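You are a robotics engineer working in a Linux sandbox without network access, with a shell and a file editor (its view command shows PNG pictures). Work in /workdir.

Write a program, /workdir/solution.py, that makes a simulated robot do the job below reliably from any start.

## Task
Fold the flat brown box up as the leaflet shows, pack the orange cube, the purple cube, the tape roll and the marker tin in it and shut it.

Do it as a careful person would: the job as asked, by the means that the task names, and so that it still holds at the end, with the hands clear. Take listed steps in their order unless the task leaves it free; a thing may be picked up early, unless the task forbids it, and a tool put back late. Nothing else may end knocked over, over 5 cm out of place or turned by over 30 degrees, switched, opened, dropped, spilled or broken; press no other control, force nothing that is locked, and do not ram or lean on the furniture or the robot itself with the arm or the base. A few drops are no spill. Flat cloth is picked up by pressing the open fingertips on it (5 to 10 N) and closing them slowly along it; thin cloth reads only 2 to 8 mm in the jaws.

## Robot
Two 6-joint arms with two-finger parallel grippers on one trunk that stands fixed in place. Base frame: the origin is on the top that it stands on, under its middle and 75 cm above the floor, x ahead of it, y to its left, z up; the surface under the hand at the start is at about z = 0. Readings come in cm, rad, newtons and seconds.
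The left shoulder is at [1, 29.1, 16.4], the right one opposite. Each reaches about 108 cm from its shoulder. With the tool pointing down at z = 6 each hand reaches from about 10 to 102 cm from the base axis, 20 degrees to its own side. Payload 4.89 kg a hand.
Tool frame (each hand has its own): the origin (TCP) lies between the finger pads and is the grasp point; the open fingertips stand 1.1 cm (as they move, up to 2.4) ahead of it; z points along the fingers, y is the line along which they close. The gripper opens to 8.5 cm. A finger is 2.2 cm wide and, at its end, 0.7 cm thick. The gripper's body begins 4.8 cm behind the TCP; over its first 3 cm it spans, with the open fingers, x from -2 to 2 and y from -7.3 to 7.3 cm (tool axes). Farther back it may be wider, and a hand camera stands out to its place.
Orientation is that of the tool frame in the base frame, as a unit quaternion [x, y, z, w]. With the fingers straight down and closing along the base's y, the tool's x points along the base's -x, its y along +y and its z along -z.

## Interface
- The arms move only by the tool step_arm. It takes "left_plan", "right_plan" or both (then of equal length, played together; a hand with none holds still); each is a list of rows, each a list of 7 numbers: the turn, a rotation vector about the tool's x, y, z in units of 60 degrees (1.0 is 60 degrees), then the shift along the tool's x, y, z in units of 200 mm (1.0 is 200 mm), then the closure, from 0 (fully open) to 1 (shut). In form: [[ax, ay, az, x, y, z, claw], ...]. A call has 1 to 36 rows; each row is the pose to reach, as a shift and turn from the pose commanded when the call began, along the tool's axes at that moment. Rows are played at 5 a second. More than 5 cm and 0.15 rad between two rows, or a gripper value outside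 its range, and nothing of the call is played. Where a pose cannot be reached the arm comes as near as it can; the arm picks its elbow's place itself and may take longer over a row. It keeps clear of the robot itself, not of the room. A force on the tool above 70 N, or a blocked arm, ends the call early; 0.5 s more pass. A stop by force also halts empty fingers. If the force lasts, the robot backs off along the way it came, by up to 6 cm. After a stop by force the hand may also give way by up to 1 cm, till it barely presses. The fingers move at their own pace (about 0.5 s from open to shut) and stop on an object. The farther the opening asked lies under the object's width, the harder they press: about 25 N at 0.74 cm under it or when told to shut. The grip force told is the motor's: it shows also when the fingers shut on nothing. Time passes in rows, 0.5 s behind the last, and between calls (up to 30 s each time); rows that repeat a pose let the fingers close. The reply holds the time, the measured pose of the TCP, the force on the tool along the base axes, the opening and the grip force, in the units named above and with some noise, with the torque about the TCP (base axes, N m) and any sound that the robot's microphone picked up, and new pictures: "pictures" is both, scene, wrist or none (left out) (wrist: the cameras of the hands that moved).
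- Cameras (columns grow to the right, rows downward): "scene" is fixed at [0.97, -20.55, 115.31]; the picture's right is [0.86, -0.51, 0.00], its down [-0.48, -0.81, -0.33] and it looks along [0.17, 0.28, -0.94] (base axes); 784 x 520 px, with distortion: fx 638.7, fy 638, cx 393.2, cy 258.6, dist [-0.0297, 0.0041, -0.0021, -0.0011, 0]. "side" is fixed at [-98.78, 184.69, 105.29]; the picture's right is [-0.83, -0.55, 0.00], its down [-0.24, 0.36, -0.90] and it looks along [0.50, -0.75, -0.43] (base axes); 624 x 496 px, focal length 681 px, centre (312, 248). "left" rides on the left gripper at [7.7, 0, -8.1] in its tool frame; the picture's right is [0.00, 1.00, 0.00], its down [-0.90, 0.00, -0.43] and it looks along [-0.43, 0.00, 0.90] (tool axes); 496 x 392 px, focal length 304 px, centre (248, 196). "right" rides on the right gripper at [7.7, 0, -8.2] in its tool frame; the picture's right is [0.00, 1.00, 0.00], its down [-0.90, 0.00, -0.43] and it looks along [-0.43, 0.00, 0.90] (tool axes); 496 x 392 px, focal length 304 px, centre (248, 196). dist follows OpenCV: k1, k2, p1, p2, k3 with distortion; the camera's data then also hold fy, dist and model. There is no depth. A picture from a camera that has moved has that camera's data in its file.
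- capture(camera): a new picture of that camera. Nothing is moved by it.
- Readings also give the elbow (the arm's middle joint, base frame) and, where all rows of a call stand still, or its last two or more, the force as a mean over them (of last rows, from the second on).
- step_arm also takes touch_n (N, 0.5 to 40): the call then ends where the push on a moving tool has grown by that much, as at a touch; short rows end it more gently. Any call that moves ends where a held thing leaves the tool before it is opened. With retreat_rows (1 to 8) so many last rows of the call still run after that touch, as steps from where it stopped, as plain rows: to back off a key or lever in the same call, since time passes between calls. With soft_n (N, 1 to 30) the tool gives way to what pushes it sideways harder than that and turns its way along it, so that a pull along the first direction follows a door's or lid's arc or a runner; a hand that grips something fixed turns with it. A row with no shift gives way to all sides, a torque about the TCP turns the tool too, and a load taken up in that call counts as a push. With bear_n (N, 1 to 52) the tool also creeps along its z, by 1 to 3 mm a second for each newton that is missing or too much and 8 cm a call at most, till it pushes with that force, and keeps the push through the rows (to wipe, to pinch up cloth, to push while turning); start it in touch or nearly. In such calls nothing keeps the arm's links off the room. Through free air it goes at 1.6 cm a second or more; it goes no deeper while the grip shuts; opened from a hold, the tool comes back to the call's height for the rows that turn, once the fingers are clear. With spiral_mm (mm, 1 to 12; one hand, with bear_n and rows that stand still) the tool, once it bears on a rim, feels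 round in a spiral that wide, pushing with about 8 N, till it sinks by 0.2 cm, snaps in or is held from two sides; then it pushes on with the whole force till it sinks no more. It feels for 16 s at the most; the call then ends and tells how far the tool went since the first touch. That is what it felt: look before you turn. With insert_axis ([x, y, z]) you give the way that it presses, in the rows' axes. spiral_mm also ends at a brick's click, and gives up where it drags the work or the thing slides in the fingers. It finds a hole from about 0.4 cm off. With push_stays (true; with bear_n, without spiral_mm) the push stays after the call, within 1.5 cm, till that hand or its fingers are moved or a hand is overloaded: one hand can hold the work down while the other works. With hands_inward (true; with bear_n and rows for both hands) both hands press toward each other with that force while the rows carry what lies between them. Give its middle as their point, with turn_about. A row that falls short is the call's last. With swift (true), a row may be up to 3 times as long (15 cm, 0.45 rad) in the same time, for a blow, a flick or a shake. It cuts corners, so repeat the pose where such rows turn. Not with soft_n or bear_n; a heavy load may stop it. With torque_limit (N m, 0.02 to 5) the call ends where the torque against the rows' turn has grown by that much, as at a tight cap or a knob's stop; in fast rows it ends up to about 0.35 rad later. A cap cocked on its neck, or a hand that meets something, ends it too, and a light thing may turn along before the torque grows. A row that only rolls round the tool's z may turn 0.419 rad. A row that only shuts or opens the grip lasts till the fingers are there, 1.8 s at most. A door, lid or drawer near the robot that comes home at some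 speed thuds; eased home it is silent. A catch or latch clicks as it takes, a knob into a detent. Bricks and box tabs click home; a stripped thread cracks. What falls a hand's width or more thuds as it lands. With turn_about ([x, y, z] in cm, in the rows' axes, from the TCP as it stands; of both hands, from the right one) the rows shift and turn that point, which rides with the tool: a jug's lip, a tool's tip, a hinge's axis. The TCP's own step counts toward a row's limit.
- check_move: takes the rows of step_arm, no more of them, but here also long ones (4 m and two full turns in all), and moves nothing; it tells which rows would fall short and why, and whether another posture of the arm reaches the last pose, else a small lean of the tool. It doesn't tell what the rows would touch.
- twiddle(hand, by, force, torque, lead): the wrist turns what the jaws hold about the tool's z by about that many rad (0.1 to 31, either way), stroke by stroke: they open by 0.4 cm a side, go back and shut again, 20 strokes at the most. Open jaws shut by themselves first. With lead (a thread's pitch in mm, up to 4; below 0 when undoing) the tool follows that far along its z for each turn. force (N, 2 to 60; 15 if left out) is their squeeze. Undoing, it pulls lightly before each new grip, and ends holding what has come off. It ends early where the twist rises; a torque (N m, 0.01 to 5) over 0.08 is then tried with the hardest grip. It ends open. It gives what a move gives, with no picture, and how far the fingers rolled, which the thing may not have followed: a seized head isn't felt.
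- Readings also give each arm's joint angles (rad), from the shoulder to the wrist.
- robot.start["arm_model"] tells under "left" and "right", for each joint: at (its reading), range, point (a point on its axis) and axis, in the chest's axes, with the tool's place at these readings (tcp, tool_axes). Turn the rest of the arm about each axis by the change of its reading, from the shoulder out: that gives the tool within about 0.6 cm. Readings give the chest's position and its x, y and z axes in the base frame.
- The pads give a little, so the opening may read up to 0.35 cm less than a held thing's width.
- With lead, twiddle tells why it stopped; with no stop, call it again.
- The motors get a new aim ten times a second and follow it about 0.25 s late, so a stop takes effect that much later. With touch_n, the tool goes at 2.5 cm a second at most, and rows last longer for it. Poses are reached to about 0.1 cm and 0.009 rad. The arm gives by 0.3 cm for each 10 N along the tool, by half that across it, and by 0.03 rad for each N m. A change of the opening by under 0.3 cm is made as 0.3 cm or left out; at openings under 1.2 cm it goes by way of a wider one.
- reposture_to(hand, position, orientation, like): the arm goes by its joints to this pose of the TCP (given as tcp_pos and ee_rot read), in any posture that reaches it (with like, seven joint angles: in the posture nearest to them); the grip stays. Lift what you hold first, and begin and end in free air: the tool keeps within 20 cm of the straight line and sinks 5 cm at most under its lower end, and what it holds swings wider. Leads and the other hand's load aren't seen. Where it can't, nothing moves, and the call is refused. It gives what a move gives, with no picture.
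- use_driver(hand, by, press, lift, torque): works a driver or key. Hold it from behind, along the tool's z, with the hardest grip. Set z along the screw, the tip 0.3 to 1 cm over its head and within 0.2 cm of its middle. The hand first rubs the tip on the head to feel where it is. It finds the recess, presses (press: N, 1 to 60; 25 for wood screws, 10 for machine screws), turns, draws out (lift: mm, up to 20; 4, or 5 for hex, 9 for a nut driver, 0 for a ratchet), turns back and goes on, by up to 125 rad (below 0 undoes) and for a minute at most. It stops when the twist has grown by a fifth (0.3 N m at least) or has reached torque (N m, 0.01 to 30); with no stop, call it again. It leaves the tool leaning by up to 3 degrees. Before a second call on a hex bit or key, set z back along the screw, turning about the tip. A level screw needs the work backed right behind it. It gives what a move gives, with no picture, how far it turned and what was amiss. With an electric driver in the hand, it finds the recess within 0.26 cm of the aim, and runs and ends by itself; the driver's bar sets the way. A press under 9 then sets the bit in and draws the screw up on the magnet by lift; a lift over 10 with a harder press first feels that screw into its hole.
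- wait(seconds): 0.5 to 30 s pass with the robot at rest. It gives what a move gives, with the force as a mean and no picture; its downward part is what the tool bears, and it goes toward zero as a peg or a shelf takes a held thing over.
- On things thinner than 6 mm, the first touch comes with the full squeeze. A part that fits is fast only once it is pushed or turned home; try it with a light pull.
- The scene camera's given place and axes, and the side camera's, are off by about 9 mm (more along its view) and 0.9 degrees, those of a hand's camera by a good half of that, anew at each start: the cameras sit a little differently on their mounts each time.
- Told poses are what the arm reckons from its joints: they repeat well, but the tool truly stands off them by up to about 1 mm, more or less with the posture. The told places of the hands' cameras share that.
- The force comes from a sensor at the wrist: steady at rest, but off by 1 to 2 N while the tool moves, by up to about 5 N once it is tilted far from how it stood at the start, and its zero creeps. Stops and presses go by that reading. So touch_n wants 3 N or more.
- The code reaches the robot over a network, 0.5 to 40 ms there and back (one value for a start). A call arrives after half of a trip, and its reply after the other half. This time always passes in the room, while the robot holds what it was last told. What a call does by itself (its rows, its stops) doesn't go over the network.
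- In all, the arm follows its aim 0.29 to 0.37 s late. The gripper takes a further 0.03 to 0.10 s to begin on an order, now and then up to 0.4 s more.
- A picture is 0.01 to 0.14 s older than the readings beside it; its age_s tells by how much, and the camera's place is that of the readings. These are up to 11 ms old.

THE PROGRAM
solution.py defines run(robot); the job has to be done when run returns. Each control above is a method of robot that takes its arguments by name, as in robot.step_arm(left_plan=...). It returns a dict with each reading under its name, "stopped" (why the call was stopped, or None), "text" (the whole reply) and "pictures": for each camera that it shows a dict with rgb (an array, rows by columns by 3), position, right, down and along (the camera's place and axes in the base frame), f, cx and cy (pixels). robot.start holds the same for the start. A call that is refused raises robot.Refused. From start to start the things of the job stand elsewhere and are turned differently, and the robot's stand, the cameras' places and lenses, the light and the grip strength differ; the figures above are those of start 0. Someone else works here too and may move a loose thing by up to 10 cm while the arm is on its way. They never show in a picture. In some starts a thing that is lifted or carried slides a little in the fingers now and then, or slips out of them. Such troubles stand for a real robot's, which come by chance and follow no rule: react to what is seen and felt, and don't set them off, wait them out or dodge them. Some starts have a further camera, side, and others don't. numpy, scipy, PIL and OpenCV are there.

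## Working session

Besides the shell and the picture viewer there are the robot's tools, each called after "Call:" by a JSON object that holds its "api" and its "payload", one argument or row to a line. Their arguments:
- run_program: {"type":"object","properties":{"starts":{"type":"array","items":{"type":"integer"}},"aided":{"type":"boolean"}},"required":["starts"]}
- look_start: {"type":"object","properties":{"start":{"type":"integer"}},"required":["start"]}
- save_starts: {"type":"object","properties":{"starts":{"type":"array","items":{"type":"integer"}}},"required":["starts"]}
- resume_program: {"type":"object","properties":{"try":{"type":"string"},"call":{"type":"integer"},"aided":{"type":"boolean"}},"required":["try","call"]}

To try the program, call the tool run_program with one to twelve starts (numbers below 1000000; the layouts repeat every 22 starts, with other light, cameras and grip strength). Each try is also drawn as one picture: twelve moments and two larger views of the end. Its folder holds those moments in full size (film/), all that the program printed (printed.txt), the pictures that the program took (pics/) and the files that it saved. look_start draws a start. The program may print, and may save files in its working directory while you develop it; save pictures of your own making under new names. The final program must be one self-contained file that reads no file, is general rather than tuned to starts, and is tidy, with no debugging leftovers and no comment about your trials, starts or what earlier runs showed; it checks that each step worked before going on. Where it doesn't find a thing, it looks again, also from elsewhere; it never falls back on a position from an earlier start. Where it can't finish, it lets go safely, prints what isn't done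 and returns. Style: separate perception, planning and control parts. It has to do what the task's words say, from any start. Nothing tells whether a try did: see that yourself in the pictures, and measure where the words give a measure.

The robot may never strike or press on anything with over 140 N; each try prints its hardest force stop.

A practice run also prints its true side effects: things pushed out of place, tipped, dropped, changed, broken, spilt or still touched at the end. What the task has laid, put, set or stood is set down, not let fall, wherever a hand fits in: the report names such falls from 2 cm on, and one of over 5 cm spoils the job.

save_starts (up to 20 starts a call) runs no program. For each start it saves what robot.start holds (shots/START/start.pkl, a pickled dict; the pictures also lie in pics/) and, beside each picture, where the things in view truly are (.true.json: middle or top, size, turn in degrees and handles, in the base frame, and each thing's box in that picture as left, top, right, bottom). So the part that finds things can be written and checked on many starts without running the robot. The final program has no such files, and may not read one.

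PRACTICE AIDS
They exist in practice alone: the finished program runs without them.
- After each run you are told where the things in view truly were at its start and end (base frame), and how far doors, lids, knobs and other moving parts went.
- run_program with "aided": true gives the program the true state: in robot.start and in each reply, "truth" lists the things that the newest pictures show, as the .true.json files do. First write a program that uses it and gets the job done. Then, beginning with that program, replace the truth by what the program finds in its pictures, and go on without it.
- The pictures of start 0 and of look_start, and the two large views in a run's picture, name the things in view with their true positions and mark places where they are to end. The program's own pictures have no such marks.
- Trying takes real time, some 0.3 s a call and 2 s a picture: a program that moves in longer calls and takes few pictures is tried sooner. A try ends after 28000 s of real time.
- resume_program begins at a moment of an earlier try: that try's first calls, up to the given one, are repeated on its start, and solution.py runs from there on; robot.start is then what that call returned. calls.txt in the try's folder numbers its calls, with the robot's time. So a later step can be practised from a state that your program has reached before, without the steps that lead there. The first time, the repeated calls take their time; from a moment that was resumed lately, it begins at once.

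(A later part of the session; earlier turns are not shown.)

View /workdir/view/scene0.png

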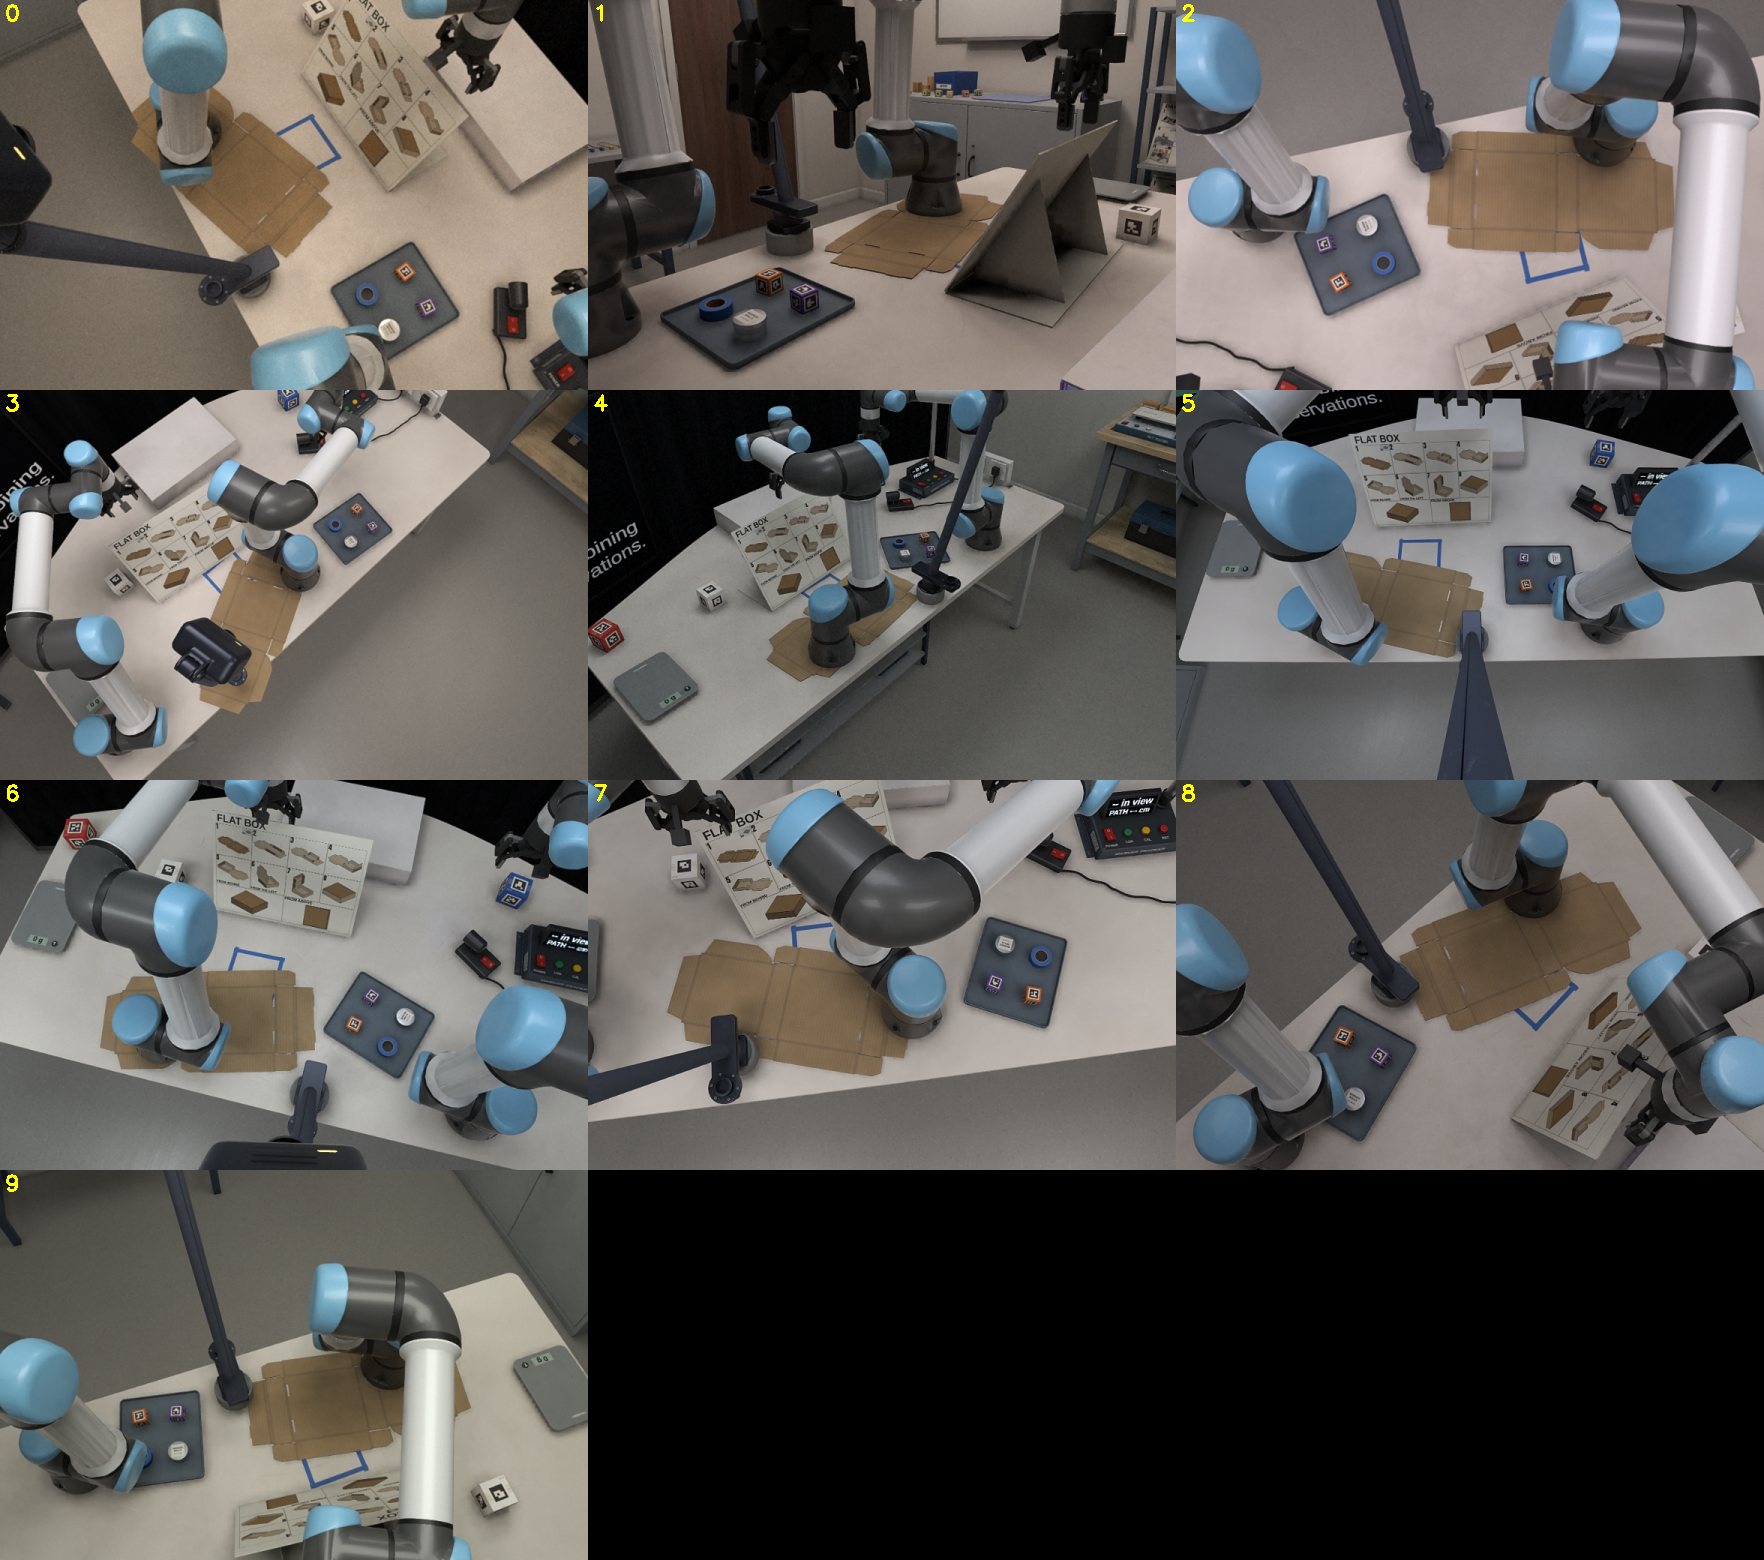

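View /workdir/view/scene10.png

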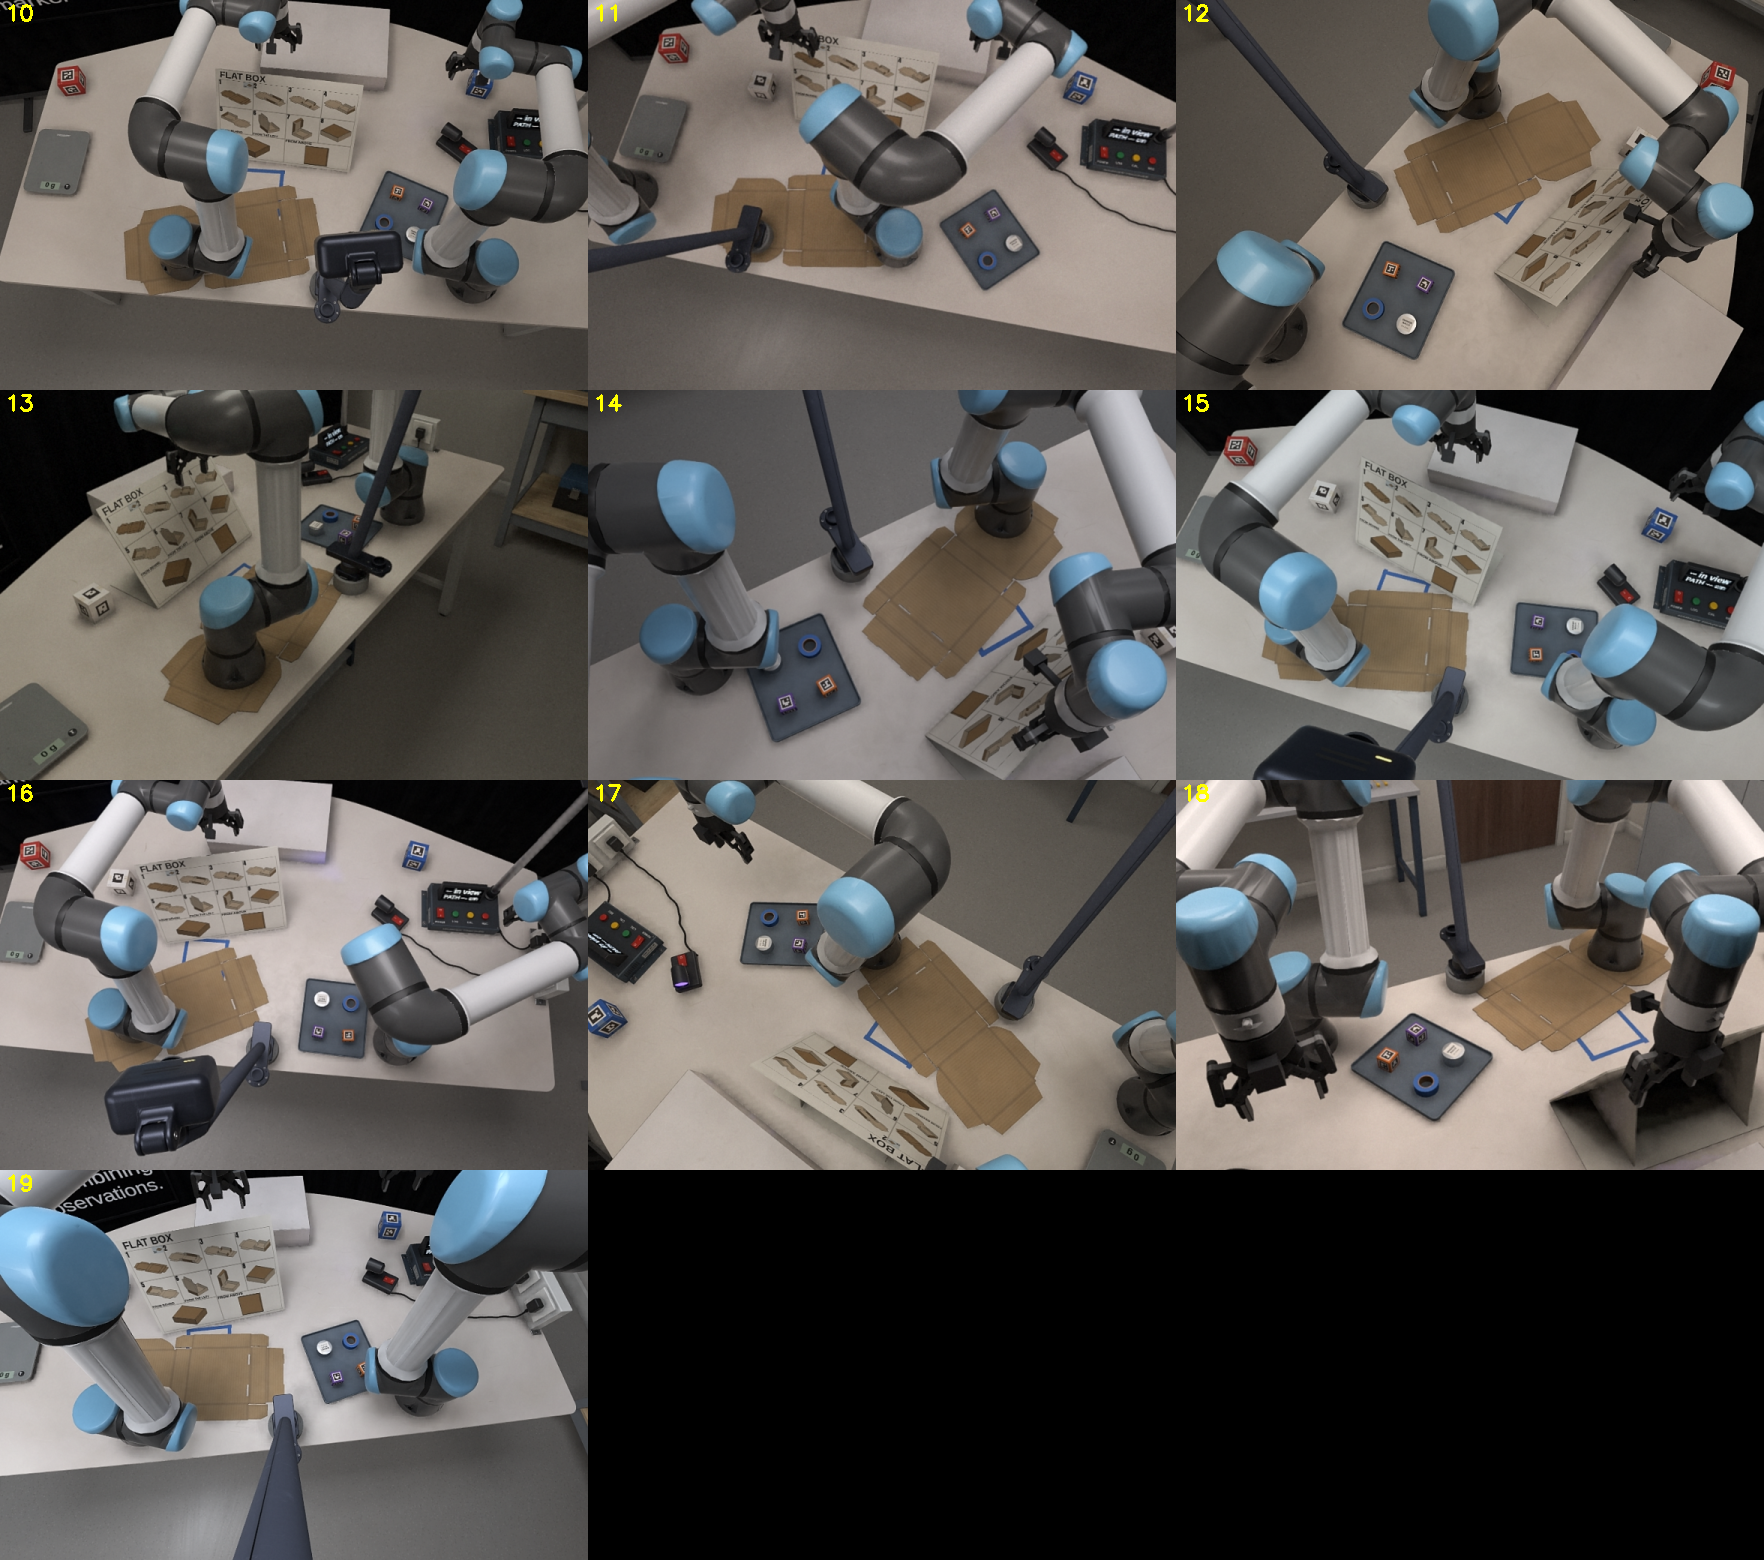

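```bash
cd /workdir; cat > dev/lib0.py <<'E'
import numpy as np
from scipy.spatial.transform import Rotation as Rot, Slerp
def unit(v):
    v=np.asarray(v,float); return v/np.linalg.norm(v)
def frame(z,y):
    z=unit(z); y=np.asarray(y,float); y=unit(y-z*(y@z)); return np.column_stack([np.cross(y,z),y,z])
class Bot:
    def __init__(s,robot):
        s.r=robot; s.last=robot.start; s.cmd={}; s.claw={'left':0.,'right':0.}
        for h in('left','right'): s.cmd[h]=s.meas(h)
    def meas(s,h): return np.array(s.last[h+'_tcp_pos'],float),Rot.from_quat(s.last[h+'_ee_rot']).as_matrix()
    def path(s,h,wps,step=4.0,ang=0.13):
        p,R=s.cmd[h]; c=s.claw[h]; out=[]
        for w in wps:
            q=np.array(w[0],float) if w[0] is not None else p; S=w[1] if w[1] is not None else R; d=w[2] if len(w)>2 else c
            rv=Rot.from_matrix(R.T@S).as_rotvec()
            n=int(max(1,np.ceil(np.linalg.norm(q-p)/step),np.ceil(np.linalg.norm(rv)/ang)))
            for i in range(1,n+1): out.append((p+(q-p)*i/n,R@Rot.from_rotvec(rv*i/n).as_matrix(),d))
            p,R,c=q,S,d
        return out
    def play(s,paths,**kw):
        n=max(len(v) for v in paths.values())
        paths={h:v+[v[-1]]*(n-len(v)) for h,v in paths.items()}
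        pics=kw.pop('pictures',None)
        for k in range(0,n,36):
            a={}
            for h,v in paths.items():
                p,R=s.cmd[h]
                a[h+'_plan']=[[*map(float,Rot.from_matrix(R.T@S).as_rotvec()/(np.pi/3)),*map(float,R.T@(q-p)/20),float(c)] for q,S,c in v[k:k+36]]
            if pics and k+36>=n: a['pictures']=pics
            s.last=s.r.step_arm(**a,**kw)
            for h,v in paths.items():
                q,S,c=v[k:k+36][-1]; s.cmd[h]=(q,S); s.claw[h]=c
                m=s.meas(h)
                if s.last['stopped'] or np.linalg.norm(m[0]-q)>1.5:
                    print('OFF',h,m[0],q,s.last['stopped']); print(s.last['text']); s.cmd[h]=m
            if s.last['stopped']: break
        return s.last
    def go(s,h,*wps,step=4.0,ang=0.13,**kw): return s.play({h:s.path(h,wps,step,ang)},**kw)
    def campose(s,at,along,right,dist):
        along=unit(along); right=unit(right); down=np.cross(along,right)
        Ct=np.column_stack([[0,1,0],unit([-.9018,0,-.4323]),unit([-.4323,0,.9018])])
        R=np.column_stack([right,down,along])@Ct.T
        return np.asarray(at)-along*dist-R@np.array([7.7,0,-8.1]),R
E
cat > dev/t1.py <<'E'
def run(robot):
    b=Bot(robot)
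    print(robot.start.keys())
    D=frame([0,0,-1],[0,1,0])
    b.go('left',([50,10,40],None),([35,15,38],None))
    c=np.array([50.2,22.2,13.3]); up=unit([19.3,0,26.5]); n=np.array([up[2],0,-up[0]])
    b.go('left',b.campose(c,n,[0,1,0],32),pictures='wrist')
    for v,ys in((7,(15,5,-5,-15)),(-1.5,(-15,-5,5,15)),(-10,(10,-10))):
        for y in ys:
            al=n if v>-5 else unit([0.6,0,-0.8])
            r=b.go('left',b.campose(c+up*v+[0,y,0],al,[0,1,0],15 if v>-5 else 19),pictures='wrist')
    print(r['text'])
    b.go('left',([35,25,35],D),([40,50,35],D))
    b.go('right',([35,-20,35],D))
    for at in([14,22,0],[14,8,0],[22,10,0],[22,32,0],[8,8,0]):
        b.go('right',b.campose(at,[0,.43,-.9],[-1,0,0],28 if at[1]==22 else 20),pictures='wrist')
E
cat dev/lib0.py dev/t1.py > solution.py
```

```text
(no output)
```

Call:
{"api": "run_program", "payload": {
  "starts": [0],
  "aided": true
}}

```text
start 0: the program ran to its end; ended at 33 s after 19 calls; force stops 0; side effects: none; picture: runs/003_start0/film.png
truly, at the start (base frame, cm): flat brown box middle [12.2, 22.0, 0.2], turned 17.0 degrees; orange cube middle [32.2, -18.1, 2.1], turned -85.0 degrees; flat brown box inside top [12.2, 22.1, 0.3], turned 17.0 degrees; purple cube middle [32.0, -27.5, 2.1], turned -97.0 degrees; tape roll middle [21.8, -17.8, 1.4], turned -92.0 degrees; marker tin middle [21.5, -27.2, 1.9], turned -92.0 degrees; test lamp switch middle [46.7, -41.1, 3.0], turned to 7.0 degrees (shut -7.0, open 7.0); violet test lamp middle [48.6, -38.6, 4.2], turned 142.0 degrees; tracker power switch middle [49.5, -55.0, 5.1], turned to -7.0 degrees (shut -7.0, open 7.0); flat box leaflet middle [50.2, 22.2, 13.3], turned -89.0 degrees; log key middle [49.5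, -60.0, 4.8], slid to -0.0 (shut 0.0, open 0.5); calibration key middle [49.5, -65.0, 4.8], slid to -0.0 (shut 0.0, open 0.5); mailer box lid middle [79.0, 5.3, 7.5], turned to -0.0 degrees (shut 0.0, open 125.0); blue marker box middle [71.5, -47.0, 3.4], turned -102.0 degrees; goods tray middle [26.6, -22.6, 0.7], turned -92.0 degrees; large mailer box middle [82.2, 5.2, 4.1], turned -91.0 degrees
truly, at the end (base frame, cm): flat brown box middle [12.2, 22.0, 0.2], turned 17.0 degrees; orange cube middle [32.2, -18.1, 2.1], turned -85.0 degrees; flat brown box inside top [12.2, 22.1, 0.3], turned 17.0 degrees; purple cube middle [32.0, -27.5, 2.1], turned -97.0 degrees; tape roll middle [21.8, -17.8, 1.4], turned -92.0 degrees; marker tin middle [21.5, -27.2, 1.9], turned -92.0 degrees; flat brown box left front ear middle [4.6, 6.5, 0.2], turned to -0.0 degrees (shut 90.0, open 0.0); flat brown box front wall middle [16.0, 10.1, 0.2], turned to -0.0 degrees (shut 90.0, open 0.0); flat brown box wall top middle [16.8, 7.4, 0.2], turned to -0.0 degrees (shut 90.0, open 0.0); flat brown box inner wall middle [17.6, 4.7, 0.2], turned to 0.0 degrees (shut 90.0, open 0.0); flat brown box left side middle [0.9, 18.4, 0.2], turned to 0.0 degrees (shut 90.0, open 0.0); flat brown box right front ear middle [27.3, 13.6, 0.2], turned to -0.0 degrees (shut 90.0, open 0.0); flat brown box right side middle [23.6, 25.5, 0.2], turned to 0.0 degrees (shut 90.0, open 0.0); flat brown box left back ear middle [-2.8, 30.2, 0.2], turned to 0.0 degrees (shut 90.0, open 0.0); flat brown box back wall middle [8.5, 33.8, 0.2], turned to -0.0 degrees (shut 90.0, open 0.0); flat brown box right back ear middle [19.9, 37.3, 0.2], turned to 0.0 degrees (shut 90.0, open 0.0)
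truly, parts that move: test lamp switch turns from -7 (shut) to 7 (open) degrees: 7 at the start, 7 to 7 on the way, 7 at the end; tracker power switch turns from -7 (shut) to 7 (open) degrees: -7 at the start, -7 to -7 on the way, -7 at the end; log key slides from 0 (shut) to 5 (open) mm: -0 at the start, -0 to -0 on the way, -0 at the end; calibration key slides from 0 (shut) to 5 (open) mm: -0 at the start, -0 to -0 on the way, -0 at the end; mailer box lid turns from 0 (shut) to 125 (open) degrees: -0 at the start, -0 to -0 on the way, -0 at the end; flat brown box right front ear turns from 90 (shut) to 0 (open) degrees: -0 at the start, -0 to -0 on the way, -0 at the end; flat brown box right side turns from 90 (shut) to 0 (open) degrees: 0 at the start, 0 to 0 on the way, 0 at the end; flat brown box right back ear turns from 90 (shut) to 0 (open) degrees: 0 at the start, 0 to 0 on the way, 0 at the end
dict_keys(['stopped', 'text', 'time_s', 'left_tcp_pos', 'left_ee_rot', 'left_contact_force', 'left_wrist_torque', 'left_grip_width', 'left_gripper_force', 'left_joint angles', 'left_elbow', 'right_tcp_pos', 'right_ee_rot', 'right_contact_force', 'right_wrist_torque', 'right_grip_width', 'right_gripper_force', 'right_joint angles', 'right_elbow', 'chest position', 'chest axes', 'truth', 'pictures', 'arm_model'])
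time_s: 18.4
left_tcp_pos: [41.97, 12.22, 14.04]
left_ee_rot: [-0.002, 0.995, 0.002, 0.099]
left_contact_force: [0.4, 0.1, -0.4]
left_wrist_torque: [-0.03, 0.05, -0.01]
left_grip_width: 8.53
left_gripper_force: 0.0
left_joint angles: [0.449, -0.014, 0.0, 2.208, 2.37, 1.66, 0.445]
left_elbow: [5.19, 41.59, 58.9]
right_tcp_pos: [46.28, -40.49, 30.35]
right_ee_rot: [0.002, 1.0, -0.001, 0.0]
right_contact_force: [0.1, 0.1, -0.1]
right_wrist_torque: [-0.03, 0.02, 0.0]
right_grip_width: 8.53
right_gripper_force: 0.0
right_joint angles: [-0.3, -0.264, 0.0, 1.909, 1.646, 1.573, -0.297]
right_elbow: [-4.4, -38.02, 57.39]
left joints allow a turn about the tool's z of: [3.491, -2.618]
chest position: [-0.0, -0.01, 16.39]
chest axes: [[1.0, -0.0001, 0.0], [0.0001, 1.0, 0.0], [0.0, 0.0, 1.0]]
OFF right [22.48 20.23 10.32] [22.         31.06745545  9.93607904] None
time_s: 31.7
left_tcp_pos: [39.91, 50.03, 35.04]
left_ee_rot: [-0.001, 1.0, 0.0, 0.0]
left_contact_force: [0.4, -0.6, -0.8]
left_wrist_torque: [0.1, 0.06, 0.01]
left_grip_width: 8.53
left_gripper_force: 0.0
left_joint angles: [-0.627, -0.407, 0.0, 1.881, 1.473, 1.571, -0.627]
left_elbow: [-7.18, 31.62, 55.39]
right_tcp_pos: [22.48, 20.23, 10.32]
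right_ee_rot: [-0.697, 0.717, -0.002, 0.001]
right_contact_force: [-0.2, 0.6, -0.2]
right_wrist_torque: [-0.07, -0.03, 0.0]
right_grip_width: 8.53
right_gripper_force: 0.1
right_joint angles: [1.103, 0.468, 0.0, 1.634, 2.1, 1.574, -0.44]
right_elbow: [14.0, -24.6, 54.29]
right hand out of reach, approached as far as the arm can: row 4 (row 4: the arm would meet the other arm; short by 2.6 cm and 0.0 rad)
right joints allow a turn about the tool's z of: [0.0, -0.175]
chest position: [-0.0, -0.01, 16.39]
chest axes: [[1.0, 0.0, 0.0], [0.0, 1.0, 0.0], [0.0, 0.0, 1.0]]
```

```bash
cd /workdir; ls runs/003_start0 runs/003_start0/pics; cat runs/003_start0/calls.txt | head; cat > dev/m.py <<'E'
import sys,cv2,numpy as np
# usage: m.py out cols scale files...
out,cols,sc=sys.argv[1],int(sys.argv[2]),float(sys.argv[3]); fs=sys.argv[4:]
ims=[cv2.imread(f) for f in fs]
h,w=int(ims[0].shape[0]*sc),int(ims[0].shape[1]*sc)
M=np.zeros(((len(ims)+cols-1)//cols*h,cols*w,3),np.uint8)
for i,(f,im) in enumerate(zip(fs,ims)):
    im=cv2.resize(im,(w,h),interpolation=cv2.INTER_CUBIC if sc>1 else cv2.INTER_AREA)
    im=np.clip(im.astype(float)*min(2.0,235/np.percentile(im,99)),0,255).astype(np.uint8)
    cv2.putText(im,f.split('/')[-1][:-4],(4,14),0,0.5,(0,255,255),1)
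    M[i//cols*h:(i//cols+1)*h,i%cols*w:(i%cols+1)*w]=im
cv2.imwrite('/workdir/view/'+out+'.png',M)
E
F=($(ls runs/003_start0/pics/*left.png)); python3 dev/m.py a 1 2 ${F[1]};  python3 dev/m.py b 2 1.7 ${F[@]:2:4}; python3 dev/m.py c 2 1.7 ${F[@]:6:4}; python3 dev/m.py d 2 1.5 ${F[@]:10:2} $(ls runs/003_start0/pics/*right.png | tail -5)
```

```text
runs/003_start0:
calls.txt
film
film.png
pics
printed.txt
solution.py

runs/003_start0/pics:
000_left.json
000_left.png
000_right.json
000_right.png
000_scene.json
000_scene.png
000_side.json
000_side.png
002_left.json
002_left.png
003_left.json
003_left.png
005_left.json
005_left.png
006_left.json
006_left.png
007_left.json
007_left.png
008_left.json
008_left.png
010_left.json
010_left.png
011_left.json
011_left.png
012_left.json
012_left.png
013_left.json
013_left.png
015_left.json
015_left.png
019_right.json
019_right.png
021_right.json
021_right.png
022_right.json
022_right.png
023_right.json
023_right.png
024_right.json
024_right.png
1 2.2 s step_arm
2 3.7 s step_arm
3 5.7 s step_arm
4 7.0 s step_arm
5 8.4 s step_arm
6 9.7 s step_arm
7 11.1 s step_arm
8 12.4 s step_arm
9 13.8 s step_arm
10 15.1 s step_arm
```

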